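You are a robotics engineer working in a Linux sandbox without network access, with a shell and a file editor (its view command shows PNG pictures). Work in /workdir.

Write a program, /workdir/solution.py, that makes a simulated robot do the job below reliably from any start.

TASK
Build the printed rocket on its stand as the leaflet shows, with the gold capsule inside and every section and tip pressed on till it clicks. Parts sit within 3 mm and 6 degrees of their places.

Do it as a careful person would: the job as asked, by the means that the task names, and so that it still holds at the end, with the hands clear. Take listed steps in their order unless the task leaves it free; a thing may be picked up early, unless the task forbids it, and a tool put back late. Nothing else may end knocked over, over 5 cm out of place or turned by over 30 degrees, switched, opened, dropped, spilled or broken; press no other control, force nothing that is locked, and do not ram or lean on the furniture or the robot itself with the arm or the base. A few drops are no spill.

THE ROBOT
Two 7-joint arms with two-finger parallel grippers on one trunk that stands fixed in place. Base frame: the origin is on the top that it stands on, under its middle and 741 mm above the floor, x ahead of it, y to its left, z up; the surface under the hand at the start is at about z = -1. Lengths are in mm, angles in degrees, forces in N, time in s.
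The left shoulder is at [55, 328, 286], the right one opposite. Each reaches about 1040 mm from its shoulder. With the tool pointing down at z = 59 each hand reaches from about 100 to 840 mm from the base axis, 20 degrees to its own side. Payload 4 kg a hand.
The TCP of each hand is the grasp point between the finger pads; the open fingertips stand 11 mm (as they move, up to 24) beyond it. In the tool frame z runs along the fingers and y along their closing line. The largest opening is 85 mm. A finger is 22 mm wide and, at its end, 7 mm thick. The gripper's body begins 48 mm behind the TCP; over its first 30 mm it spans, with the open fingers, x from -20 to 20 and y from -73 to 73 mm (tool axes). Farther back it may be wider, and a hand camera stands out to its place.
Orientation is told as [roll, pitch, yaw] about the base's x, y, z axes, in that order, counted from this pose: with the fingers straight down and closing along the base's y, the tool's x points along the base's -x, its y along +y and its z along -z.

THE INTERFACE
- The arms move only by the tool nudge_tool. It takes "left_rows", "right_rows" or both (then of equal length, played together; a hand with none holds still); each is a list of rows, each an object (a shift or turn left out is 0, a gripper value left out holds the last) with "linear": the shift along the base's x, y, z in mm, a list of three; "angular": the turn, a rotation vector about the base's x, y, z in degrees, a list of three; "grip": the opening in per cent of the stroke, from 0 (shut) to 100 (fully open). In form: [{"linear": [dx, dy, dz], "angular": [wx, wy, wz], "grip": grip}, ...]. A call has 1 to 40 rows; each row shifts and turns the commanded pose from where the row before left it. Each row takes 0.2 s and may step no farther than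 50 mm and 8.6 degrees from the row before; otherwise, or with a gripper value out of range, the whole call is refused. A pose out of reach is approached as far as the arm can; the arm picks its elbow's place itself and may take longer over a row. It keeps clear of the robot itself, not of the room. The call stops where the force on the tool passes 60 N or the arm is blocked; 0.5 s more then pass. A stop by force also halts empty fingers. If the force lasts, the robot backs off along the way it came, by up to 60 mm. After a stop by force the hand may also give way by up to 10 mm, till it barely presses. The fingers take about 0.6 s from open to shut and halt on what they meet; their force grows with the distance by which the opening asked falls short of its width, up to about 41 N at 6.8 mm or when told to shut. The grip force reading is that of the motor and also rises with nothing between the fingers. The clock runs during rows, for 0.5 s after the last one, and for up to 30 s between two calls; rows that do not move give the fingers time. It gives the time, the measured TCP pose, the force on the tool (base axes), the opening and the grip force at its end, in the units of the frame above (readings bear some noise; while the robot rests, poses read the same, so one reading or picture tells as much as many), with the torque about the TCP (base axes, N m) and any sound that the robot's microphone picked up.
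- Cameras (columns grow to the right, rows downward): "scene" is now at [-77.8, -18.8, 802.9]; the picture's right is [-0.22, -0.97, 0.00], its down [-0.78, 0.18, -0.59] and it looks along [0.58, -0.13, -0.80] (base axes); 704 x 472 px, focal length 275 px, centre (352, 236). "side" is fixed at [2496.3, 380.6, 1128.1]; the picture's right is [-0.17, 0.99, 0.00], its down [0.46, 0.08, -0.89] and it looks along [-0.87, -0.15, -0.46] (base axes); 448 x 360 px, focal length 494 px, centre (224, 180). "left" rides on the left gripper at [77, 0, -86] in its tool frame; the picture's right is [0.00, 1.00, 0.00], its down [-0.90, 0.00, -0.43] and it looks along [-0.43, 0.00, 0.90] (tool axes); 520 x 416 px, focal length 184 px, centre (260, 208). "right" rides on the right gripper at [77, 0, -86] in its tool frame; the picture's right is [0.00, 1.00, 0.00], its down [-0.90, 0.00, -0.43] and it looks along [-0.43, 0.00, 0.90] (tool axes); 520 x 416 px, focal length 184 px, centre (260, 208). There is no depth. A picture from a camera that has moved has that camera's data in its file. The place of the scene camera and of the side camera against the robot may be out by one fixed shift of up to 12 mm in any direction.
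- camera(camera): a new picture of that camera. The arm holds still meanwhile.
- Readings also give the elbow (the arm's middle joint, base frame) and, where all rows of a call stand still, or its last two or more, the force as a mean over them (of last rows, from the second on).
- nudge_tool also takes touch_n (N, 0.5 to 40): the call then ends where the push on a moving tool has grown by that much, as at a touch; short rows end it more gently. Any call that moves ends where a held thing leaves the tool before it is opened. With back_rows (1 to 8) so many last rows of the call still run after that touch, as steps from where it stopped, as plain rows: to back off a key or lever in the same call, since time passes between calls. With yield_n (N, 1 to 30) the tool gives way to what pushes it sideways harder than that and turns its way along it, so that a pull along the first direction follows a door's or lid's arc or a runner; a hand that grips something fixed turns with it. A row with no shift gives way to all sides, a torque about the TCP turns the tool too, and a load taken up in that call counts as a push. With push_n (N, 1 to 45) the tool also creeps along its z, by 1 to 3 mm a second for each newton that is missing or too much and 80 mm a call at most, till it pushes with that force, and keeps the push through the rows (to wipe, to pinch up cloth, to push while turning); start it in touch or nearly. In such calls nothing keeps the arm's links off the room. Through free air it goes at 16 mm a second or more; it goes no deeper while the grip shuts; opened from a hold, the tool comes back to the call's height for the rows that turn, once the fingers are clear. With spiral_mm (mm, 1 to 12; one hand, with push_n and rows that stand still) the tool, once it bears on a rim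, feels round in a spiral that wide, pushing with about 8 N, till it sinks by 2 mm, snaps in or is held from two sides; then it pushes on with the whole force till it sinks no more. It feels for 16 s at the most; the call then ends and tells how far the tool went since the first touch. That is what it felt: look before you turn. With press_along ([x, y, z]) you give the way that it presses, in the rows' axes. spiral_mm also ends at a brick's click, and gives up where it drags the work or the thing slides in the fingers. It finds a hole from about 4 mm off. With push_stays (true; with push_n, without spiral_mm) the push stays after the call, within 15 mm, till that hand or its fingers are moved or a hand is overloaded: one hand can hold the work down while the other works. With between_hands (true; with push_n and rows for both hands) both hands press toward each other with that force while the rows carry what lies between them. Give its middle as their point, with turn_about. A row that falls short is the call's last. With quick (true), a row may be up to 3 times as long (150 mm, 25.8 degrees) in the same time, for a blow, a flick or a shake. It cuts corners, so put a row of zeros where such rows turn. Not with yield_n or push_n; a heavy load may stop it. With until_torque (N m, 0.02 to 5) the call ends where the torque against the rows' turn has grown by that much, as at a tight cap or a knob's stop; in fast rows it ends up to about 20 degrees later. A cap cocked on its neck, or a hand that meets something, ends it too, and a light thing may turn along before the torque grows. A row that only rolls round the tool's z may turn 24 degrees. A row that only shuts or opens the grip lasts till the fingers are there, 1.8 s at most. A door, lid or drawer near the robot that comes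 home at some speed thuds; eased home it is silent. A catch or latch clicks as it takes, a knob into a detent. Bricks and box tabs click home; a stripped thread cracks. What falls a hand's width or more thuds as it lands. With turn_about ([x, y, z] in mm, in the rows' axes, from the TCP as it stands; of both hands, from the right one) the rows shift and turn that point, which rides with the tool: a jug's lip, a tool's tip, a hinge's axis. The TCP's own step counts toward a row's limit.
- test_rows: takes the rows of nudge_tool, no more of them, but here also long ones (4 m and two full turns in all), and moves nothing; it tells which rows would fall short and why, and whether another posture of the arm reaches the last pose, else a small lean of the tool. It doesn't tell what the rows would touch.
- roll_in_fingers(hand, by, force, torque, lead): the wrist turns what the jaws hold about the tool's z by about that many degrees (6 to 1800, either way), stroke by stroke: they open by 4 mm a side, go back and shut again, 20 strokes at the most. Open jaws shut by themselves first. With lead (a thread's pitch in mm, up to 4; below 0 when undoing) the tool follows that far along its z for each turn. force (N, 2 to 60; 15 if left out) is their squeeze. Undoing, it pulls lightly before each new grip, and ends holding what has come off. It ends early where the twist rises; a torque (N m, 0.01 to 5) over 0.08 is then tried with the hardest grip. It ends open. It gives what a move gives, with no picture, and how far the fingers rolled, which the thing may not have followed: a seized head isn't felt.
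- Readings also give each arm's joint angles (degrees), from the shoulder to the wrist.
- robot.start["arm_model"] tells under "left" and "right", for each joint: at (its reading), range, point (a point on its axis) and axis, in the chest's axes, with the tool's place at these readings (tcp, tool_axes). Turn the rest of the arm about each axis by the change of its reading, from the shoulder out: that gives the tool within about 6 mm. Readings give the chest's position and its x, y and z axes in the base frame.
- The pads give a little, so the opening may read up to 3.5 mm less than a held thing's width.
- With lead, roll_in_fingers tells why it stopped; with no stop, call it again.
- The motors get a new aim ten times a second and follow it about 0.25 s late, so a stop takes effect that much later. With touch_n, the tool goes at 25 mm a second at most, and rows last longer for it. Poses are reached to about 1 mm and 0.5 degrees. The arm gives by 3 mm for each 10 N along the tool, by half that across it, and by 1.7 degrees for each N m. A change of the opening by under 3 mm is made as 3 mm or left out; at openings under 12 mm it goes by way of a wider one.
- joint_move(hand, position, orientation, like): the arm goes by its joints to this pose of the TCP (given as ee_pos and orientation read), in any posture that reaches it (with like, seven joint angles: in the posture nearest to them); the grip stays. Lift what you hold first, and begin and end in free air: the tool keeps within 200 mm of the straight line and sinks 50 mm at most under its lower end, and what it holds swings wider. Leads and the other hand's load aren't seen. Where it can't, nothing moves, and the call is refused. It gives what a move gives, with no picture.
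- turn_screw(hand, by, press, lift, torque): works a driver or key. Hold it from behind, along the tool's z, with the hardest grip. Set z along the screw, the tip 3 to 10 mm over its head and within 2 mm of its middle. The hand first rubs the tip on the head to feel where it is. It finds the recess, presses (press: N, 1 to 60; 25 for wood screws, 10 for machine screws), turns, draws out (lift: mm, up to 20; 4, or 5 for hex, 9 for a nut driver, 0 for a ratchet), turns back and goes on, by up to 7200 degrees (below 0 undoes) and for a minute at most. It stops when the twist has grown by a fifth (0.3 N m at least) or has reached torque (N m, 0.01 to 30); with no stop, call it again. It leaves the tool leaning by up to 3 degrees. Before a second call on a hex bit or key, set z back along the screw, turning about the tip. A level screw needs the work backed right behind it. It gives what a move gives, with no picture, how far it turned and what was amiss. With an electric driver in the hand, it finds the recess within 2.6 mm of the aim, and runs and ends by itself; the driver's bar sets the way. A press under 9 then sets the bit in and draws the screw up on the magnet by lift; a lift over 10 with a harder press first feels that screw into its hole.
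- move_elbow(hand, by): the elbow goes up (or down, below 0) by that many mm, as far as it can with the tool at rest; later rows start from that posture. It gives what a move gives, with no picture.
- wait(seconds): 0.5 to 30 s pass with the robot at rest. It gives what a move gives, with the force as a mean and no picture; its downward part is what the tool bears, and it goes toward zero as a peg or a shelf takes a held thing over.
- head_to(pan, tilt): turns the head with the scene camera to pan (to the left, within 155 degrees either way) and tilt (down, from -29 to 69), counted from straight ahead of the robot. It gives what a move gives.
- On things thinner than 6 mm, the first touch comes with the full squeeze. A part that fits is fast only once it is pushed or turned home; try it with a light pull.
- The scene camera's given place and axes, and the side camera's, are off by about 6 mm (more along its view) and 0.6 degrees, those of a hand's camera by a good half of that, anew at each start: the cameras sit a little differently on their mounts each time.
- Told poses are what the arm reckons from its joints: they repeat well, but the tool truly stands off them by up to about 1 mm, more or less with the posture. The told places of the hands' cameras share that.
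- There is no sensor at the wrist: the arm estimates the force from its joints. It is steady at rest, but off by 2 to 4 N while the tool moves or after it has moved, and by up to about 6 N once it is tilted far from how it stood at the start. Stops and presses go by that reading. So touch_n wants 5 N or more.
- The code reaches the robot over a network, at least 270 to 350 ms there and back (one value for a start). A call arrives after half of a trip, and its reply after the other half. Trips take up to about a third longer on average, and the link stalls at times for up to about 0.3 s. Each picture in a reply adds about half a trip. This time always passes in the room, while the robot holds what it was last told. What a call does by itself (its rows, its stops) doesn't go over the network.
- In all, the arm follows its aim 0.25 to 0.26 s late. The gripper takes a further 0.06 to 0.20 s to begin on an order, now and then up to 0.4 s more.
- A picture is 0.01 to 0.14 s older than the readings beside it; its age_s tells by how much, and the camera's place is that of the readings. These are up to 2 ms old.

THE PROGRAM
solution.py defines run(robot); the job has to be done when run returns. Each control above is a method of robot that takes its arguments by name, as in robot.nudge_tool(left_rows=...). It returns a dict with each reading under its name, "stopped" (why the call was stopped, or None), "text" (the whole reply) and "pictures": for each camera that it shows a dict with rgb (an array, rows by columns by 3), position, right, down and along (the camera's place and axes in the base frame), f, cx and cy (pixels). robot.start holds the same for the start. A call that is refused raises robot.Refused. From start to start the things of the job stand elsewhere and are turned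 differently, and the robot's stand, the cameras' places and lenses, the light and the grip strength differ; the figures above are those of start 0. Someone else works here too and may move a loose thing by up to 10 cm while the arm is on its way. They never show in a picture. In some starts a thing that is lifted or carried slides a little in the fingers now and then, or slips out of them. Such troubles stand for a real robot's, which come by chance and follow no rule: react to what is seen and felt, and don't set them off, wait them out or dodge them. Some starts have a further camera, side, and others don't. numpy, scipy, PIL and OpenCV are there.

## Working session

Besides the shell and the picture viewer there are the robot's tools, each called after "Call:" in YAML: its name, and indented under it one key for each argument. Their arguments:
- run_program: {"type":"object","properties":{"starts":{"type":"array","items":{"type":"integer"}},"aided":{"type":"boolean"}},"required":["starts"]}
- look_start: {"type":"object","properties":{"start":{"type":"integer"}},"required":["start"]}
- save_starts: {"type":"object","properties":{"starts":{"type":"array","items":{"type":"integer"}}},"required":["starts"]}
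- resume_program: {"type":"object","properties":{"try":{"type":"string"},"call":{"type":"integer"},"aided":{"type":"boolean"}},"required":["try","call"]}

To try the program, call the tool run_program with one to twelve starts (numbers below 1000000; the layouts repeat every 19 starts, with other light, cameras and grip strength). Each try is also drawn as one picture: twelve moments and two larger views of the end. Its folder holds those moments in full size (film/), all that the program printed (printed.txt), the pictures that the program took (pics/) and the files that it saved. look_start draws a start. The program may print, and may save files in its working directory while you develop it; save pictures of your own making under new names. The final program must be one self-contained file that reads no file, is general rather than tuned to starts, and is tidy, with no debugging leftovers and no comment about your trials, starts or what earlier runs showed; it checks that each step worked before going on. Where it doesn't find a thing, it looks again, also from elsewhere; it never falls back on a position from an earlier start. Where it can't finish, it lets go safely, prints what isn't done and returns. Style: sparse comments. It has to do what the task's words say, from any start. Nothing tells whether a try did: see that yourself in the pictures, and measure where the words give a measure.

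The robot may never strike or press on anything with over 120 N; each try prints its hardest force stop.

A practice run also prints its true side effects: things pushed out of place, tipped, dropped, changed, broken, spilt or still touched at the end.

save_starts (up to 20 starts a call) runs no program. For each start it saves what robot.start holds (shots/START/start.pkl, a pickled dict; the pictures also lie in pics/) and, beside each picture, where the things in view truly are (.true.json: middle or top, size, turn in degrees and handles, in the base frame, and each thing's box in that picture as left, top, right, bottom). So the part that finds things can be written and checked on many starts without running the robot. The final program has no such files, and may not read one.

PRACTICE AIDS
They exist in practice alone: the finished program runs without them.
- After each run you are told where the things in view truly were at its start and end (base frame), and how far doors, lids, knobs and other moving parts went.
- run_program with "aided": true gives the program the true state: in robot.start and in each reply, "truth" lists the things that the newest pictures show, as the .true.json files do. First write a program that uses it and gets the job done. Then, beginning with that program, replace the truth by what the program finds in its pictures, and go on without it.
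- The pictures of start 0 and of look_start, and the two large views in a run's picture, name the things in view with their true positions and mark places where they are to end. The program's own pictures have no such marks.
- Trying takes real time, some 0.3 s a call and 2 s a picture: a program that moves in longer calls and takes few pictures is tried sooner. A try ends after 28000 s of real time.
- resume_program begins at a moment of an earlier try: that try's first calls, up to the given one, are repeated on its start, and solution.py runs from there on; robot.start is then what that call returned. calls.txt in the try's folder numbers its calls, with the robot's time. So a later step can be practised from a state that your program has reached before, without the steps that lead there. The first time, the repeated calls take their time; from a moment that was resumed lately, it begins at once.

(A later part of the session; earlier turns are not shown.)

```bash
cd /workdir/dev && cat src/h_scene.py src/i_plan.py
```

```text
# ---------------------------------------------------------------- what stands where

def has_heading(body):
    return body.kind in ("stand", "tail", "fin") or abs(body.axis[2]) < 0.99


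class Scene(Sight):
    """The loose parts, the rocket so far and the scenery, as found in the hand cameras' pictures."""

    def __init__(self, mounts, shoulders):
        super().__init__(mounts)
        self.floor, self.loose, self.held, self.built, self.leaflet, self.racks = -4.0, [], [], [], [], []
        blocks = [np.vstack([disc(0, 0, 72, z) for z in (-10, 130)]), np.vstack([disc(0, 0, 30, 130), disc(-70, 0, 40, 900)])]
        for x, y, z in shoulders:
            blocks += [box((x - 60, x + 60), (y - 60, y + 60), (-10, 12)), np.vstack([disc(x, y, 50, h) for h in (0, z - 90)])]
        self.trunk = Body(Shape(blocks=blocks), np.eye(4))

    def bodies(self):
        return [*self.loose, *self.built, *self.leaflet, *self.racks, self.trunk]

    def points(self, body, points):
        return apply(body.T, points * self.size_of(body))

    def middle(self, body):
        return self.points(body, body.shape.middle)

    def solids(self, bodies):
        return [self.points(body, skin) for body in bodies for skin in skins(body.shape)]

    def resting(self, kind, R, middle, lift=0.0):
        """The part with the axes R, lying on the table with its middle over the given point."""
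        shape = SHAPES[kind]
        p = middle - R @ shape.middle * self.scale
        p[2] = self.floor + (lift - (shape.corners @ R[2]).min() * (kind != "stand")) * self.scale
        return Body(kind, pose(p, R))

    def covered(self, view, bodies):
        return cv2.dilate(self.mask(view, [view.gripper, *view.held, *bodies]), np.ones((3, 3))) > 0

    def lookup(self, view, image, uv):
        at = np.clip(uv + 1.5, 0, view.size + 1).astype(int)
        return image[at[..., 1], at[..., 0]]

    def find_leaflet(self, views):
        paper = {v: np.pad(np.where(v.colours["white"], 1, -1 * v.colours["wood"]) * ~self.covered(v, []), 1) for v in views}
        places = lattice(range(100, 901, 25), range(-500, 501, 25), range(0, 360, 10))
        for gap in (20, 6):
            across, up = np.linspace(-190, 190, 7), (25, 70, 120)
            inner = [a * Y + b * SLOPE for a in across for b in (gap + 6, 70, 150, 270)]
            outer = [a * Y - (gap - 3) * X for a in across]
            for points, half in ((inner, 207 - gap), (outer, 213 + gap)):
                points += [a * Y + b * SLOPE for a in (half, -half) for b in up]
            signs = np.repeat([1 / len(inner), -1 / len(outer)], [len(inner), len(outer)])
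            points = np.array(inner + outer) @ np.swapaxes(rot(Z, places[:, 2]), 1, 2)
            points = np.float32(points + places[:, None] * (1, 1, 0) + self.floor * Z)
            score = sum(self.lookup(v, paper[v], self.project(v, points)) @ signs for v in views)
            x, y, yaw = places[score.argmax()]
            places = (x, y, yaw) + lattice(range(-30, 31, 3), range(-30, 31, 3), np.arange(-9, 9.1, 1.5))
        self.leaflet = [Body(LEAFLET, pose((x, y, self.floor), rot(Z, yaw)))] if score.max() > 0.25 * len(views) else []

    def wall_side(self):
        """The way to the wall that the leaflet backs on, and where that side of the table begins."""
        if not self.leaflet:
            return np.zeros(3), -np.inf
        way = np.round(unit(self.leaflet[0].T[:3, 0] ** 3))
        return way, min(self.leaflet[0].p @ way - 60, 430 if way[0] else 150)

    def evidence(self, view, kind, known):
        """Plus one where the part's colour shows unexplained, minus one where the part cannot be."""
        colour = COLOURS[kind]
        kin = next((k for k in ({"red", "orange", "gold", "yellow"}, {"white", "dark", None}) if colour in k), {colour})
        alike = [b for b in known if b in self.leaflet or COLOURS.get(b.kind) in kin]
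        shows = view.colours[colour]
        return np.pad(np.int8(shows & ~self.covered(view, alike)) - (~shows & ~self.covered(view, known)), 1)

    def cover(self, view, body, evidence, shifts=np.zeros((1, 3))):
        """The areas (mm²) of the body's outline that speak for it and against it, at each of the shifts."""
        middle = self.middle(body)
        q = apply(inv(self.camera(view)), middle)
        if q[2] < 0.3 * norm(q) + 20:
            return np.zeros((2, len(shifts)))
        half, centre = int(1.3 * view.f * body.shape.radius * norm(q) / q[2] ** 2) + 2, view.pixels(q)
        origin = np.floor(centre) - half
        pixels = np.argwhere(self.mask(view, [body], 1, origin, np.full(2, 2 * half)))[:, ::-1] + origin
        stride = len(pixels) // 110 + 1
        votes = self.lookup(view, evidence, pixels[::stride] + (self.project(view, middle + shifts) - centre)[:, None])
        return np.array([(votes > 0).sum(1), (votes < 0).sum(1)]) * stride * q[2] ** 3 / norm(q) / view.f ** 2

    def rays(self, view, kind, evidence):
        """Lines of sight to the blobs that have about the part's size."""
        shape, C = SHAPES[kind], self.camera(view)
        blobs = np.uint8(evidence[1:-1, 1:-1] > 0)
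        if COLOURS[kind] in ("white", "dark"):
            blobs = cv2.morphologyEx(blobs, cv2.MORPH_OPEN, np.ones((4, 4)))
        _, _, stats, centres = cv2.connectedComponentsWithStats(blobs)
        for count, centre in zip(stats[1:, 4], centres[1:]):
            way = unit([*(centre - view.centre) / view.f, 1])
            ray = C[:3, :3] @ way
            reach = (self.floor + shape.middle[2] - C[2, 3]) / min(ray[2], -0.01)
            share = count * (reach / view.f) ** 2 * way[2] ** 3 / shape.radius ** 2
            spot = C[:3, 3] + reach * ray
            if ray[2] < -0.4 and 0.08 < share < 8 and -100 < spot[0] < 1150 and abs(spot[1]) < 700:
                yield reach / min(share, 0.7) ** 0.3, spot, ray

    def settle(self, body, evidence, known, reaches=(3, 2, 1.5), free=False):
        """A copy of a body fitted to the views, with its quality from 0 to 1; unless free, it keeps its height and tilt."""
        body, views = body.moved(body.T), self.best_views(self.middle(body), evidence)
        slack = [4, 4, 6, 12, 12, 12] if free else [4, 4, 0.2, 0, 0, 12 * has_heading(body)]
        self.fit([(v, body) for v in views[:3]], {body: slack}, known + ([] if free else self.rack(body)), reaches)
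        good, bad = sum((self.cover(v, body, evidence[v])[:, 0] for v in views), np.zeros(2))
        body.gain, body.quality = good - 0.5 * bad, body.score * min(1, 1.3 * good / (good + bad + 40), body.seen / 25)
        return body

    def polish(self, body, evidence, known, free=False):
        """Fits again from nearby poses, for as long as that gives a better match."""
        steps = np.diag([3, 2.5, 4, 12, 12, 12] if free else [3, 2.5, 0, 0, 0, 5 * has_heading(body)])
        for _ in range(4):
            pivot = pose(self.middle(body), rot(Z, heading(body.T[:3, 0])))
            nearby = [pivot @ pose(s[:3], from_rotvec(s[3:])) @ inv(pivot) @ body.T for s in (*steps, *-steps) if s.any()]
            best = max((self.settle(body.moved(T), evidence, known, free=free) for T in nearby), key=lambda b: b.quality)
            if best.quality < body.quality + 0.015:
                break
            body = best
        return body

    def best_views(self, spot, evidence):
        seeing = [v for v in evidence if self.lookup(v, evidence[v], self.project(v, spot + disc(0, 0, 6))).any()]
        return sorted(seeing, key=lambda v: norm(self.camera(v)[:3, 3] - spot))[:4]

    def guesses(self, kind, spot, ray, evidence):
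        """Ways for the part to rest on that line of sight whose outlines cover its colour well."""
        views, bodies = self.best_views(spot, evidence), []
        steps = np.linspace(-1, 1, 19 if kind == "fin" else 11) * min(22, 0.6 * SHAPES[kind].radius)
        shifts = lattice(steps, steps, [0])
        for i, (R, lift) in enumerate([(np.eye(3), RACK_HEIGHT)] * (kind == "fin") + [(R, 0) for R in RESTS[kind]]):
            found, kept = {}, []
            for yaw in range(0, 360, 15) if kind == "fin" or abs(R[2, 2]) < 0.9 else [0]:
                body = self.resting(kind, rot(Z, yaw) @ R, spot, lift)
                body.T = shifted(body.T, (self.middle(body)[2] - spot[2]) * ray / ray[2] * (1, 1, 0))
                good, bad = sum((self.cover(v, body, evidence[v], shifts) for v in views), np.zeros((2, 1)))
                best = np.argmax(good - 0.8 * bad)
                body.T, body.gain, body.usual = shifted(body.T, shifts[best]), good[best] - 0.5 * bad[best], i == 0
                found[yaw] = body
            for yaw in sorted(found, key=lambda y: -found[y].gain):
                if len(kept) < (5 if i == 0 else 2) and all(abs(wrap(yaw - y)) > 20 for y in kept):
                    kept.append(yaw)
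            bodies += [found[yaw] for yaw in kept]
        most = max(b.gain for b in bodies)
        return [b for b in bodies if b.gain > max(0, 0.6 * most)]

    def explain(self, kind, spot, ray, evidence, known):
        """The likeliest of the guesses after fitting their edges."""
        bodies = []
        for guess in self.guesses(kind, spot, ray, evidence):
            for spin in range(0, {"tail": 90, "stand": 180}.get(kind, 1), 15):
                if spin == 0 or bodies[-1].score > 0.3:
                    bodies.append(self.settle(guess.moved(guess.T @ turned(Z, spin)), evidence, known))
                    bodies[-1].quality -= 0.05 * (not guess.usual)
        most = max([b.gain for b in bodies] + [50])
        return max(bodies, key=lambda b: b.quality + 0.3 * b.gain / most, default=None)

    def rack(self, body):
        """The piece of the rack that a raised fin stands in."""
        raised = body.kind == "fin" and body.axis[2] > 0.98 and 2 < body.p[2] - self.floor < 8
        return [Body(RACK, body.T)] if raised else []

    def sightings(self, kind, evidence):
        spots = []
        for _, spot, ray in sorted((r for v in evidence for r in self.rays(v, kind, evidence[v])), key=lambda r: r[0]):
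            if all(norm(spot - s) > 12 for s in spots):
                spots.append(spot)
                yield spot, ray

    def find(self, kind, views, least=0.42, near=None):
        """A part of this kind other than the known ones, or None."""
        known, best = self.bodies(), None
        evidence = {v: self.evidence(v, kind, known) for v in views}
        for spot, ray in self.sightings(kind, evidence):
            if near is not None and norm((spot - near)[:2]) > 120:
                continue
            body = self.explain(kind, spot, ray, evidence, known)
            if body and kind == "fin":
                body = self.polish(body, evidence, known)
            if body and body.quality > least:
                best, least = body, body.quality
            if least > 0.58:
                break
        return best

    def examine(self, kind, spot, views, hints):
        """A part near spot that may lie on something or lean on it, from close views of several sides, or None."""
        known, plain = self.bodies(), self.find(kind, views, 0.35, spot)
        if plain and norm((self.middle(plain) - self.built[0].p)[:2]) < 60 * self.scale:
            plain, hints = None, [*hints, plain.T]
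        if len(views) < 2:
            return plain
        evidence = {v: self.evidence(v, kind, known) for v in views}
        places = lattice(range(-90, 91, 4), range(-90, 91, 4), range(2, 220, 4)) + (*spot[:2], self.floor)
        votes = sum(np.sqrt(self.lookup(v, cv2.GaussianBlur(np.float32(e > 0), (0, 0), 0.3 * SHAPES[kind].radius),
                                        self.project(v, places))) for v, e in evidence.items())
        guesses, shifts = [], lattice(*[(-6, -3, 0, 3, 6)] * 3)
        if not plain or plain.quality < 0.68:
            for R in Rotation.random(500 if kind == "fin" else 100, 0).as_matrix():
                body = Body(kind, pose(places[votes.argmax()] - R @ SHAPES[kind].middle * self.scale, R))
                good, bad = sum(self.cover(v, body, evidence[v], shifts) for v in views)
                body.T, body.gain = shifted(body.T, shifts[np.argmax(good - bad)]), max(good - bad)
                guesses.append(body)
        guesses = sorted(guesses, key=lambda b: -b.gain)[:16] + [Body(kind, T) for T in hints] + [plain] * bool(plain)
        askew = max((self.settle(b, evidence, known, (7, 4, 3, 2, 1.5), True) for b in guesses), key=lambda b: b.quality)
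        askew = self.polish(askew, evidence, known, True)
        sunk = self.points(askew, askew.shape.corners)[:, 2].min() < self.floor - 2
        return plain if sunk or askew.quality < max(0.42, plain.quality + 0.07 if plain else 0) else askew

    def missing(self):
        return [k for k in COLOURS for _ in range(COUNTS[k] - sum(b.kind == k for b in self.loose + self.held + self.built))]

    def find_missing(self, views, least=0.42):
        for kind in self.missing():
            body = self.find(kind, views, least)
            if body:
                self.loose.append(body)
                self.racks += self.rack(body)

    def forget_moved(self, view):
        for body in list(self.loose):
            known = [b for b in self.bodies() if b is not body]
            evidence = self.evidence(view, body.kind, known)
            good, bad = self.cover(view, body, evidence)[:, 0]
            if bad > max(2.5 * good, 0.3 * body.shape.radius ** 2) and self.settle(body, {view: evidence}, known).score < 0.45:
                self.loose.remove(body)

    def refresh(self, view):
        self.forget_moved(view)
        self.find_missing([view], 0.55)

    def confirm(self, body, view, thorough):
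        """Fits a loose part anew from close by; tells whether it lies about as was thought."""
        known, middle = [b for b in self.bodies() if b is not body], self.middle(body)
        evidence = {view: self.evidence(view, body.kind, known)}
        rocked = [self.resting(body.kind, rot(Z, heading(body.axis)) @ R, middle)
                  for R in RESTS[body.kind][:1 if body.kind == "tip" else 3] if 0.05 < abs(R[2, 2] - body.axis[2]) < 0.45]
        fits = [self.settle(b, evidence, known, r) for b in [body, *rocked] for r in ((3, 2, 1.5, 1.5), (7, 4, 2, 1.5, 1.5))]
        for other in fits[2:]:
            other.quality -= 0.08
        same = found = self.polish(max(fits, key=lambda b: b.quality), evidence, known)
        good, bad = self.cover(view, body, evidence[view])[:, 0]
        # A poor view that does not speak against the known pose leaves it as it is.
        if same.quality < max(0.35, 0.7 * body.quality * (not thorough)) and bad < 0.25 * good + 20:
            return True
        self.loose.remove(body)
        if same.quality < (0.7 if thorough else 0.5):
            found = self.find(body.kind, [view], max(0.42, same.quality + 0.06)) or same
            if same.quality > 0.52 and abs(found.axis[2] - same.axis[2]) > 0.1 and same.gain > 0.7 * found.gain:
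                found = same
        if found.quality < 0.35:
            return False
        turn = norm(to_rotvec(found.T[:3, :3] @ body.T[:3, :3].T))
        body.T, body.quality = found.T, found.quality
        self.loose.append(body)
        self.racks += self.rack(body)
        return norm(self.middle(body) - middle) < 6 and turn < 12

    def find_stand(self, views):
        """Finds the stand, and from it the table's height, the parts' scale and the camera's mount."""
        evidence = {v: self.evidence(v, "stand", self.bodies()) for v in views}
        guesses = [b for spot, ray in self.sightings("stand", evidence) for b in self.guesses("stand", spot, ray, evidence)]
        stand = max(guesses, key=lambda b: b.gain, default=None)
        for _ in range(2):
            if stand:
                self.fit([(v, stand) for v in views], {stand: [6, 6, 4, 0, 0, 5]}, self.bodies(), (6, 4, 3, 2, 1.5),
                         camera=MOUNT_SPREAD, scale=0.06)
                self.floor = stand.p[2]
                stand = self.find("stand", views, 0.35)
        self.built = [stand] if stand else []


# ---------------------------------------------------------------- planning grasps

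Hold = collections.namedtuple("Hold", "axes width contact cost")
Transfer = collections.namedtuple("Transfer", "cost hand grasp width opening source target over_source over_target")


def holds(kind, scale, seating):
    """Ways to hold a part: the tool's axes in the part's frame, the width and the points that the pads may bear on."""
    shape, top = SHAPES[kind], FLANKS[kind][0]
    if kind == "fin":
        face = lattice(range(12, 46, 4), [0], range(1, 43, 2))
        face = face[face[:, 2] < 60 - 0.9 * face[:, 0]]
        sides = [(rot(Z, a), 4, face, 0) for a in (0, 180)]
        sides += [(rot(Z, a), 46.5, lattice([23.25], range(-3, 4), range(1, 20)), 20) for a in (90, 270) if not seating]
    else:
        line = lattice([0], [0], np.arange(0.5, top))
        sides = [(rot(Z, a), 2 * shape.high[0], line, 0) for a in ((22.5, 45, 67.5) if kind == "tail" else (0,))]
        if not seating and kind != "tip":
            sides += [(rot(X, a), shape.high[2], ring(3, shape.middle[2])[0], 25) for a in (90, -90)]
    for R, width, contact, cost in sides:
        for lean in [0] if abs(R[2, 2]) < 0.5 and kind != "tail" else np.arange(-180, 180, 5 if kind == "tip" else 7.5):
            yield Hold(R @ tool_axes(0, lean), width * scale, contact * scale, cost)


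def place_pads(kind, hold, scale, opening, planes, seating):
    """Grasps that keep the pads above the planes (normal, height), with their costs; most contact first."""
    R, end = hold.axes, fingertip(hold.width)
    contact = hold.contact @ R
    origins = lattice(np.arange(-10, np.ptp(contact[:, 0]) + 10.1) + contact[:, 0].min(), [contact[:, 1].mean()],
                      np.arange(0, np.ptp(contact[:, 2]) + 10, 0.5) + contact[:, 2].min() - end)
    pads = np.vstack([gripper(round(w)).pieces[i] for w in (hold.width, opening) for i in (1, 3)])
    if kind == "fin" and hold.width < 10:
        planes = [*planes, (X, 11.5 * scale), (Z, 15 * scale)]
    elif kind == "capsule" and seating:
        planes = [*planes, (Z, 10 * scale)]
    for normal, height in planes:
        origins = origins[origins @ R.T @ normal + (pads @ R.T @ normal).min() >= height]
    origins = origins[(SHAPES[kind].corners @ R[:, 2]).min() * scale - origins[:, 2] > -42]

    def depth(points):
        q = points - origins[:, None]
        return np.minimum(11 - abs(q[..., 0]), np.minimum(end - q[..., 2], q[..., 2] - end + 30))

    if seating and kind != "fin":
        free = lattice(np.array([-0.13, 0, 0.13]) * SHAPES[kind].high[0], [0], FLANKS[kind][1] * scale - np.arange(0, 20, 2))
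        origins = origins[depth(free @ rot(Z, heading(R[:, 1]) - 90).T @ R).max(1, initial=-1) <= 0]
    inside = np.clip(depth(contact), 0, 7) / 7
    cover = inside.sum(1) * (0.5 if kind == "fin" and hold.width < 10 else 1)
    centre = inside @ contact / np.maximum(inside.sum(1), 1e-6)[:, None] - origins
    cost = 60 / np.clip(cover, 0.01, 17) + 0.05 * abs(centre[:, 0]) + 0.02 * (end - centre[:, 2])
    left = cover > 1.5
    while left.any():
        best = np.where(left, cost, np.inf).argmin()
        yield pose(R @ origins[best], R), cost[best]
        left &= norm(origins - origins[best]) > 3.5


def slant(R, most=62):
    """What it costs to work with the tool's axes R: leaning, and above all closing off the level."""
    lean, roll = np.degrees(np.arccos(np.clip(-R[2, 2], -1, 1))), np.degrees(np.arcsin(min(1, abs(R[2, 1]))))
    return 0.012 * lean ** 2 + 0.2 * lean + roll if lean < most and roll < 31 else np.inf


def copies(kind, T):
    """The poses in which the part looks the same."""
    return [T @ turned(Z, spin) for spin in range(0, 360, {"fin": 360, "tail": 90}.get(kind, 15))]


class Planner:
    """Chooses the hand, the grasp and the postures that take a part from where it is to where it goes."""

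    def __init__(self, rig, space, scale, handicaps, least_lift):
        self.rig, self.space, self.scale, self.handicaps, self.least_lift = rig, space, scale, handicaps, least_lift
        self.rated = {}

    def load(self, kind, grasp):
        return apply(inv(grasp), SHAPES[kind].corners[::3 if kind != "fin" else 1] * self.scale)

    def fits(self, T, opening, leeway=0):
        """Whether the hand has room at T; with leeway it may come closer to things than a plan should take it."""
        fingers, rest = (apply(T, points) for points in hand_points(round(opening)))
        return (self.space.above(fingers, 1 - leeway) > 0.3 - leeway and self.space.above(rest, 2 - leeway) > 3 - 2 * leeway
                and self.space.within(rest) > -10 * leeway)

    def rate(self, hand, T, opening, load, leeway):
        """The cost of coming straight down to the tool pose T, and the posture to start that from."""
        key = hand, round(opening), len(load), leeway, *np.round(T[:3] * (30, 30, 30, 1)).ravel()
        if key not in self.rated:
            self.rated[key] = np.inf, None
            if self.fits(T, opening, leeway):
                space = self.space
                fingers, rest = (apply(T, points) for points in hand_points(round(opening)))
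                everything = np.vstack([fingers, rest, apply(T, load)])
                lift = max(5 - space.headroom(everything), 30 - space.above(everything, 3), self.least_lift)
                cost, q = self.rig.posture(hand, T, space, lift, leeway)
                tight = 8 * (space.above(fingers, 2) < 0) + 3 * (space.above(fingers, 3) < 0)
                sight = apply(T, np.linspace(self.rig.mounts[hand][:3, 3], load.mean(0) if len(load) else 24 * Z, 30))
                repeats = sum(norm(((T - t) * (50, 50, 50, 1)).ravel()) < 35 for t in self.rig.tried)
                cost += 25 * (space.above(sight, 0) < -15) + 8 * repeats ** 2
                self.rated[key] = cost + tight + np.clip(12 - space.above(rest, 3), 0, 12), q
        return self.rated[key]

    def best(self, hand, options, opening, load=np.zeros((0, 3)), limit=np.inf, leeway=0):
        """The cheapest of the options (cost, tool pose): its whole cost, its pose and the posture over it."""
        found = limit, None, None
        for extra, T in sorted(options, key=lambda option: option[0]):
            if extra < found[0]:
                cost, q = self.rate(hand, T, opening, load, leeway)
                found = min(found, (extra + cost, T, q), key=lambda f: f[0])
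        return found

    def transfer(self, body, targets, seating, enough=0.0, leeway=0):
        """The best transfer, or the first that costs less than enough; leeway lets the fingers into tight places."""
        kind, ways = body.kind, []
        sources, targets = copies(kind, body.T), [copy for T in targets for copy in copies(kind, T)]
        for hold in holds(kind, self.scale, seating):
            places = [(slant(R), T) for T in targets for R in [T[:3, :3] @ hold.axes] if R[2, 2] < -0.47 and abs(R[2, 1]) < 0.1]
            picks = collections.defaultdict(list)
            for T in sources if places else ():
                if slant(T[:3, :3] @ hold.axes) < np.inf:
                    picks[tuple(np.round(T[2, :3], 1))].append((slant(T[:3, :3] @ hold.axes), T))
            ways += [(hold.cost + group[0][0] + places[0][0], hold, group, places) for group in picks.values()]
        best = None
        for least, hold, picks, places in sorted(ways, key=lambda way: way[0]):
            if best and best.cost < max(least + 8, enough):
                break
            opening = min(85, max(20, hold.width + 12 - 6 * leeway + 20 * abs(picks[0][1][2, :3] @ hold.axes[:, 1])))
            start, end, gap = picks[0][1][2], places[0][1][2], 0.3 if kind == "fin" else 1.8
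            planes = [(start[:3], (SHAPES[kind].corners @ start[:3]).min() * self.scale + gap),
                      (end[:3], self.space.floor - end[3] + gap)][:2 - seating]
            grasps = itertools.islice(place_pads(kind, hold, self.scale, opening, planes, seating), 1 + 14 * leeway)
            for (grasp, cost), hand in itertools.product(grasps, self.handicaps):
                spent, load = cost + hold.cost + self.handicaps[hand], self.load(kind, grasp)
                limit = (best.cost if best else np.inf) - spent
                first, G, over_source = self.best(hand, [(c, T @ grasp) for c, T in picks], opening, load,
                                                  limit - places[0][0], leeway)
                if G is not None:
                    then, W, over_target = self.best(hand, [(c, T @ grasp) for c, T in places], hold.width + 10, load, limit - first)
                    if W is not None:
                        best = Transfer(spent + first + then, hand, grasp, hold.width, opening, G, W, over_source, over_target)
        return best
```

```bash
cd /workdir/dev && sed -n 1,340p src/j_job.py
```

```text
# ---------------------------------------------------------------- the job

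ORDER = ["tail", *["fin"] * 4, "collar", "booster", "booster", "tip", "tip", "tank", "band", "cabin", "capsule", "nose"]
# How a part goes onto its base, and the force with which the fingers that hold it push it down.
SLIDES, CLICKS, TIGHT = 12, 20, 36
Joint = collections.namedtuple("Joint", "base seats depth fit")
JOINTS = {
    "tail": Joint("stand", [pose((0, 0, 22))], 14, SLIDES),
    "fin": Joint("tail", [turned(Z, a) @ pose((13.5, 0, 6)) for a in (0, 90, 180, 270)], 44, SLIDES),
    "collar": Joint("tail", [pose((0, 0, 50))], 8, CLICKS),
    "booster": Joint("stand", [pose((k, k, 22)) for k in (PIN, -PIN)], 16, SLIDES),
    "tip": Joint("booster", [pose((0, 0, 62))], 7, TIGHT),
    "tank": Joint("collar", [pose((0, 0, 13))], 8, CLICKS),
    "band": Joint("tank", [pose((0, 0, 36))], 8, CLICKS),
    "cabin": Joint("band", [pose((0, 0, 13))], 8, CLICKS),
    "capsule": Joint("cabin", [pose((0, 0, 26))], 8, SLIDES),
    "nose": Joint("cabin", [pose((0, 0, 26))], 8, CLICKS),
}
PROBES = np.array([(0, 0, 0), (0, 0, 0), (1, 0, 0), (-1, 0, 0), (0, 1, 0), (0, -1, 0), (2, 0, 0), (-2, 0, 0)])
SURVEY = [(480, -230), (200, -200), (220, 80), (520, 80), (800, 120), (820, -170)]


class Job:
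    def __init__(self, robot):
        self.rig = Rig(robot)
        shoulders = [arm.shoulder for arm in self.rig.arms.values()]
        self.scene = Scene({**self.rig.mounts, "scene": np.eye(4)}, shoulders)
        starts = [p for h in HANDS for p in spine(self.rig.arms[h], self.rig.joints(h))]
        self.outline = np.vstack([*(disc(*p[:2], 60) for p in starts), disc(-100, 0, 60),
                                  *(disc(x, p[1], 90) for p in shoulders for x in (p[0], 280))])
        self.hand, self.calibrated, self.not_home, self.located = "right", set(), [], False
        self.lost_at = self.grasps = self.table = None

    def space(self, without=None):
        scene = self.scene
        solids = scene.solids([b for b in scene.bodies() if b is not without])
        if not scene.built:
            solids.append(np.array(box((-300, 1300), (-800, 800), (LEAFLET.high[2] + 10,))))
        return Space(scene.floor, solids, self.outline, scene.wall_side())

    def hands(self):
        """The hands to work with: not one that has found no way out of its corner."""
        return [h for h in HANDS if h == "right" or h in self.calibrated or len(self.rig.dead_ends[h]) < 2]

    def other_hand(self):
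        return max(self.hands(), key=lambda h: h != self.hand)

    def planner(self, without=None):
        handicaps = {h: 8 * (h != self.hand) + 8 * (h == "left") + 8 * (h not in self.calibrated) for h in self.hands()}
        return Planner(self.rig, self.space(without), self.scene.scale, handicaps, 40 * bool(without))

    def look(self):
        view = self.rig.look(self.hand)
        view.held = list(self.scene.held)
        return view

    def travel(self, q):
        loads = [self.scene.points(b, b.shape.corners[::3]) for b in self.scene.held]
        self.rig.travel(self.hand, q, self.space(), loads)

    def use(self, hand):
        if hand != self.hand:
            self.park()
            self.hand = hand
        if hand not in self.calibrated:
            self.calibrate([])

    def park(self):
        if any(end is self.rig.parked[self.hand] for end in self.rig.dead_ends[self.hand]):
            self.choose_parking(self.hand, self.planner())
        self.travel(self.rig.parked[self.hand])
        return True

    def choose_parking(self, hand, planner):
        side = self.rig.arms[hand].shoulder[1]
        places = lattice((160, 240, 280), np.array([0.9, 1, 1.3, 1.6]) * side, [325])
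        options = [(0.1 * p[0] - 0.1 * abs(p[1]) - sum(0.3 * min(400, norm((p - b.p)[:2])) for b in self.scene.built),
                    pose(p, tool_axes(yaw))) for p in places for yaw in range(0, 360, 45)]
        q = planner.best(hand, options, 85)[2]
        self.rig.parked[hand] = self.rig.joints(hand) if q is None else q

    # ------------------------------------------------------------ looking round

    def look_at(self, spot, distance, planner, wish=lambda R: 0):
        options, mount, space = [], self.scene.mounts[self.hand][:3, 3], planner.space
        for yaw, lean in lattice(range(0, 360, 30), (0, 20, 40, -20)):
            R = tool_axes(yaw, lean)
            T = pose(spot - R @ (mount + distance * unit((-0.15, 0, 1))), R)
            rise = max(0, 22 - space.headroom(apply(T, np.vstack(hand_points(85)))))
            hidden = space.above(np.linspace(spot, apply(T, mount) + rise * Z, 40)[4:], 0) < 0
            options.append((wish(R) + 0.3 * abs(lean) + 0.1 * rise + 40 * hidden, shifted(T, rise * Z)))
        q = planner.best(self.hand, options, 85)[2]
        if q is None:
            return []
        self.travel(q)
        return [self.look()]

    def look_round(self, spot):
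        """Close views of a spot from different sides."""
        planner, views = self.planner(), []

        def sameness(R):
            turn = min([norm(to_rotvec(R @ v.tool[:3, :3].T)) for v in views] + [150])
            tilt = min([angle_between(R[:, 2], v.tool[:3, 2]) for v in views] + [45])
            return 0.3 * (150 - turn) + 1.2 * (45 - tilt)

        self.rig.grip(self.hand, 85)
        for _ in range(3):
            views += self.look_at(spot, 200, planner, sameness) or self.look_at(spot, 330, planner, sameness)
        return views

    def get_clear(self):
        """Finds the leaflet in the first pictures, raises both hands over it and parks the left one."""
        rig, scene, pictures = self.rig, self.scene, self.rig.last["pictures"]
        overview = View("scene", pictures["scene"], rig.camera_pose(pictures["scene"]), 0)
        scene.find_leaflet([overview, *(rig.view(h, pictures[h]) for h in HANDS)])
        self.widen_outline([(570, 150), (570, -290)], 130)
        planner = self.planner()
        for hand in HANDS:
            rise = 4 - planner.space.headroom(apply(rig.tool(hand), hand_points(85)[0]))
            if rise > 0:
                rig.shift(hand, rise * Z)
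            rig.duck(hand)
        self.choose_parking("left", planner)
        try:
            rig.travel("left", rig.parked["left"], planner.space)
        except Failed:
            rig.parked["left"] = rig.joints("left")

    def overview(self, distance):
        planner = self.planner()
        self.rig.grip(self.hand, 85)
        return [view for x, y in SURVEY for view in self.look_at(np.array([x, y, 0]), distance, planner)]

    def survey(self):
        """Finds the leaflet, the stand and the parts."""
        rig, scene = self.rig, self.scene
        scene.mounts.update(rig.mounts)
        scene.scale, scene.floor, scene.built, scene.loose, scene.racks = 1.0, -4.0, [], [], []
        views = [self.look()] + self.overview(rig.random.uniform(400, 450))
        scene.find_leaflet(views)
        scene.find_stand(views)
        if not scene.built:
            raise Failed("the stand was not found")
        scene.find_leaflet(views)
        scene.find_missing(views)
        for body in scene.loose:
            body.sure = body.kind != "fin" or bool(scene.rack(body))
        self.widen_outline([b.p for b in scene.loose + scene.built], 160)
        self.table = ConvexHull([b.p[:2] for b in scene.loose + scene.built] + [a.shoulder[:2] for a in rig.arms.values()])
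        self.calibrate(views)
        self.choose_parking("right", self.planner())

    def find_rocket(self):
        """Finds the stand anew, and takes along what has been built on it."""
        scene, built = self.scene, self.scene.built
        scene.built = []
        try:
            stand = scene.find("stand", self.overview(self.rig.random.uniform(380, 450)), 0.25, built[0].p)
        finally:
            scene.built = built
        if stand:
            move = pose((stand.p - built[0].p) * (1, 1, 0) + built[0].p, stand.T[:3, :3])
            move = max((move @ turned(Z, a) @ inv(built[0].T) for a in (0, 180)), key=np.trace)
            for body in built:
                body.T = move @ body.T

    def widen_outline(self, places, radius):
        """Takes in the room around those places, short of the wall, and more of it on the side away from the wall."""
        points, way = np.vstack([disc(p[0], p[1], radius) for p in places]), self.scene.wall_side()[0]
        for leaflet in self.scene.leaflet:
            points -= np.maximum(0, (points - leaflet.p) @ way - 190)[:, None] * way
        shoulders = [disc(*arm.shoulder[:2], 90) for arm in self.rig.arms.values()]
        self.outline = np.vstack([self.outline, points, np.vstack([points, *shoulders]) - 250 * way * Y])
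        self.outline = self.outline[ConvexHull(self.outline[:, :2]).vertices]

    def calibrate(self, views):
        """Finds the true mount of the hand's camera from close views of the stand."""
        scene, first = self.scene, not self.calibrated
        stand = scene.built[0] if first else scene.built[0].moved(scene.built[0].T)
        others, near = [b for b in scene.bodies() if b.kind != "stand"], self.look_round(stand.p + 20 * Z)
        for reaches in ((12, 8, 6, 4, 3), (3, 2, 1.5, 1.5)):
            scene.fit([(v, stand) for v in views + near], {stand: [2, 2, 2, 0, 0, 2]}, others, reaches,
                      camera=MOUNT_SPREAD, scale=0.02 * first, drift=0.3)
        for view in near:
            scene.fit([(view, stand)], {}, others, [1.5])
            if stand.score < 0.35:
                scene.mounts[self.hand], self.located = self.rig.mounts[self.hand], False
                raise Failed(f"the {self.hand} camera does not show the stand as expected")
        if first:
            for body in scene.loose + scene.racks:
                body.T = shifted(body.T, (stand.p[2] - scene.floor) * Z)
            scene.floor = stand.p[2]
        self.calibrated.add(self.hand)

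    def inspect(self, kind, spot, body=None):
        """Looks closely at how a part lies near spot, or whether a lost one lies there."""
        scene, views = self.scene, self.look_round(spot)
        if len(views) < 2 and body:
            self.widen_outline([spot], 160)
            self.use(self.other_hand())
            views = self.look_round(spot) or views
        if not views:
            return False
        scene.loose = [b for b in scene.loose if b is not body]
        for view in views:
            scene.forget_moved(view)
        hints = [shifted(self.seat_pose(*s), dz * Z) @ turned(Z, spin) for s in self.open_seats(kind)
                 for dz in range(0, JOINTS[kind].depth, 6) for spin in range(0, 90 if kind == "tail" else 1, 15)]
        body = scene.examine(kind, spot, views, hints + [rack.T for rack in scene.racks if kind == "fin"])
        if body:
            body.sure = body.inspected = True
            scene.loose.append(body)
            self.widen_outline([body.p], 160)
        scene.find_missing(views, 0.55)
        return body is not None

    def search(self, kind):
        """Looks for a lost part, first where it was last known and then all over the table."""
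        scene, lost_at, self.lost_at = self.scene, self.lost_at, None
        if lost_at is not None and self.inspect(kind, lost_at * (1, 1, 0) + 20 * Z):
            return
        for hand, distance in ((self.hand, 330), (self.other_hand(), 280)):
            self.use(hand)
            self.rig.grip(hand, 85)
            planner, here, views = self.planner(), self.rig.tool(hand)[:3, 3], []
            spots = lattice((150, 400, 650, 880), (-520, -290, -50, 200, 400), [0]) + self.rig.random.uniform(-40, 40, 3) * (1, 1, 0)
            for spot in sorted(spots[planner.space.within(spots[:, None]) > 50], key=lambda p: norm(p - here)):
                for view in self.look_at(spot, distance, planner):
                    views.append(view)
                    scene.forget_moved(view)
                    scene.find_missing(views[-4:], 0.45)
                if kind not in scene.missing():
                    return self.widen_outline([b.p for b in scene.loose], 160)
            evidence = {v: scene.evidence(v, kind, scene.bodies()) for v in views}
            if any(self.inspect(kind, spot) for spot, _ in itertools.islice(scene.sightings(kind, evidence), 3)):
                return

    # ------------------------------------------------------------ picking and setting down

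    def rise(self, space, least=0.0):
        """Straight up till the hand and its load are clear for travel."""
        rig, hand = self.rig, self.hand
        loads = [self.scene.points(b, b.shape.corners) for b in self.scene.held]
        height = 4 - space.headroom(apply(rig.aims[hand], np.vstack([*hand_points(round(rig.opening(hand))), *loads])))
        if max(height, least) > 1:
            rig.shift(hand, max(height, least) * Z, 22, ease=1)

    def pick(self, body, plan, space):
        """Takes up a loose part; gives False where it no longer lies as the plan had it."""
        rig, scene, hand = self.rig, self.scene, plan.hand
        rig.tried.append(plan.source)
        self.use(hand)
        rig.grip(hand, plan.opening)
        self.travel(plan.over_source)
        self.lost_at, body.sure, on_body = body.p, False, inv(body.T) @ plan.source
        view = self.look()
        there = scene.confirm(body, view, not body.inspected)
        scene.refresh(view)
        if not there or body not in scene.loose or not self.planner(body).fits(body.T @ on_body, plan.opening - 2, 1):
            return False
        lowest = apply(plan.source, hand_points(round(plan.opening))[0])[:, 2].min()
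        gap = scene.points(body, body.shape.corners)[:, 2].max() + 8 - lowest
        rig.line(hand, shifted(body.T @ on_body, gap * Z), 20)
        if not scene.confirm(body, self.look(), False):
            self.rise(space)
            return False
        grasp = body.T @ on_body
        if norm(grasp[:2, 3] - rig.tool(hand)[:2, 3]) > 1.5:
            rig.line(hand, shifted(grasp, gap * Z))
        if rig.lower(hand, grasp, 5, 8) > 2.5:
            raise Failed(f"the fingers met something beside the {body.kind}")
        rig.grip(hand, 0)
        if abs(rig.opening(hand) + 0.7 - plan.width) > 3:
            raise Failed(f"the fingers did not close on the {body.kind} as planned")
        scene.loose.remove(body)
        self.grasps = [shifted(inv(plan.grasp), (inv(rig.tool(hand)) @ grasp)[:3, 3] * (1, 0, 1))]
        scene.held = [Body(body.kind, self.grasps[0], hand)]
        rig.held_width = rig.opening(hand)
        self.check_held(self.look())
        self.rise(space)
        return True

    def check_held(self, view):
        """Fits the held part; tells whether it has slid in the fingers."""
        scene, held = self.scene, self.scene.held[0]

        def fitted(T, slide, turn, reaches=(12, 8, 4, 2, 1.5), swell=0.1):
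            body, spin = held.moved(T), 0.3 + 3 * abs(held.axis) * (held.kind == "tail")
            scene.fit([(view, body)], {body: [slide, 0.3, slide, spin[0], turn, spin[2]]}, scene.built, reaches, swell=swell)
            return body

        best = firm = max((fitted(T, 0.3, 0.5, (3, 2, 1.5), 0.2) for T in self.grasps), key=lambda b: b.score)
        pivot, least = pose((0, 0, fingertip(view.opening) - 8)), firm.score + 0.06
        points, normals, outline = scene.visible_edges(view, firm, [*scene.built, view.gripper])
        starts = lattice((-6, 0, 6), (0, 6, 12), (-12, 0, 12), [4], [8]) if firm.score < 0.45 else []
        for dx, dz, turn, *slack in [(0, 0, 0, 0.7, 2), (0, 0, 0, 3, 8), *starts]:
            slid = fitted(shifted(pivot @ turned(Y, turn) @ inv(pivot) @ firm.T, (dx, 0, dz)), *slack)
            before, after = (view.pixels(apply(scene.to_camera(view, b), points[outline])) for b in (firm, slid))
            moved = abs(np.sum((after - before) * normals[outline], 1)).max(initial=0)
            unseen = min(5, abs((slid.p - firm.p) @ unit(firm.p - scene.mounts[view.hand][:3, 3])))
            merit = slid.score - 0.01 * norm(slid.p - firm.p) - 0.045 * unseen - 0.006 * angle_between(slid.axis, firm.axis)
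            if merit > least and slid.score > max(0.28 + 0.72 * firm.score, 0.5) and moved > 1.5:
                best, least = slid, merit
        self.firm = firm.score
        self.grasps += [best.T] * (best is not firm)
        before, held.T, held.score = held.p, best.T, best.score
        return norm(held.p - before) > 2

    def carry(self, targets, planner):
        """Takes the held part over one of the targets; gives the part's pose there."""
        held = self.scene.held[0]
        for _ in range(4):
            grasp = inv(held.T)
            options = [(slant((T @ grasp)[:3, :3], 75), T @ grasp) for target in targets for T in copies(held.kind, target)]
            for leeway in (0, 1):
                _, tool, q = planner.best(self.hand, options, self.rig.opening(self.hand) + 9,
                                          planner.load(held.kind, grasp), leeway=leeway)
                if q is not None:
                    break
            else:
                raise Failed(f"the {held.kind} cannot be put there as it is held")
            self.travel(q)
            view = self.look()
            if not self.check_held(view):
                return tool @ inv(grasp), view
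        raise Failed(f"the {held.kind} does not stay put in the fingers")

    def release(self, least=0.0):
        rig, scene = self.rig, self.scene
        rig.unload(self.hand)
        rig.held_width, scene.held = None, []
        rig.grip(self.hand, max(14, rig.opening(self.hand) + 8))
        self.rise(self.space(), least)

    def free_spots(self, planner, count):
        """Open places on the table among the parts, within easy reach."""
        space, shoulder, edges = planner.space, self.rig.arms["right"].shoulder, self.table.equations
```

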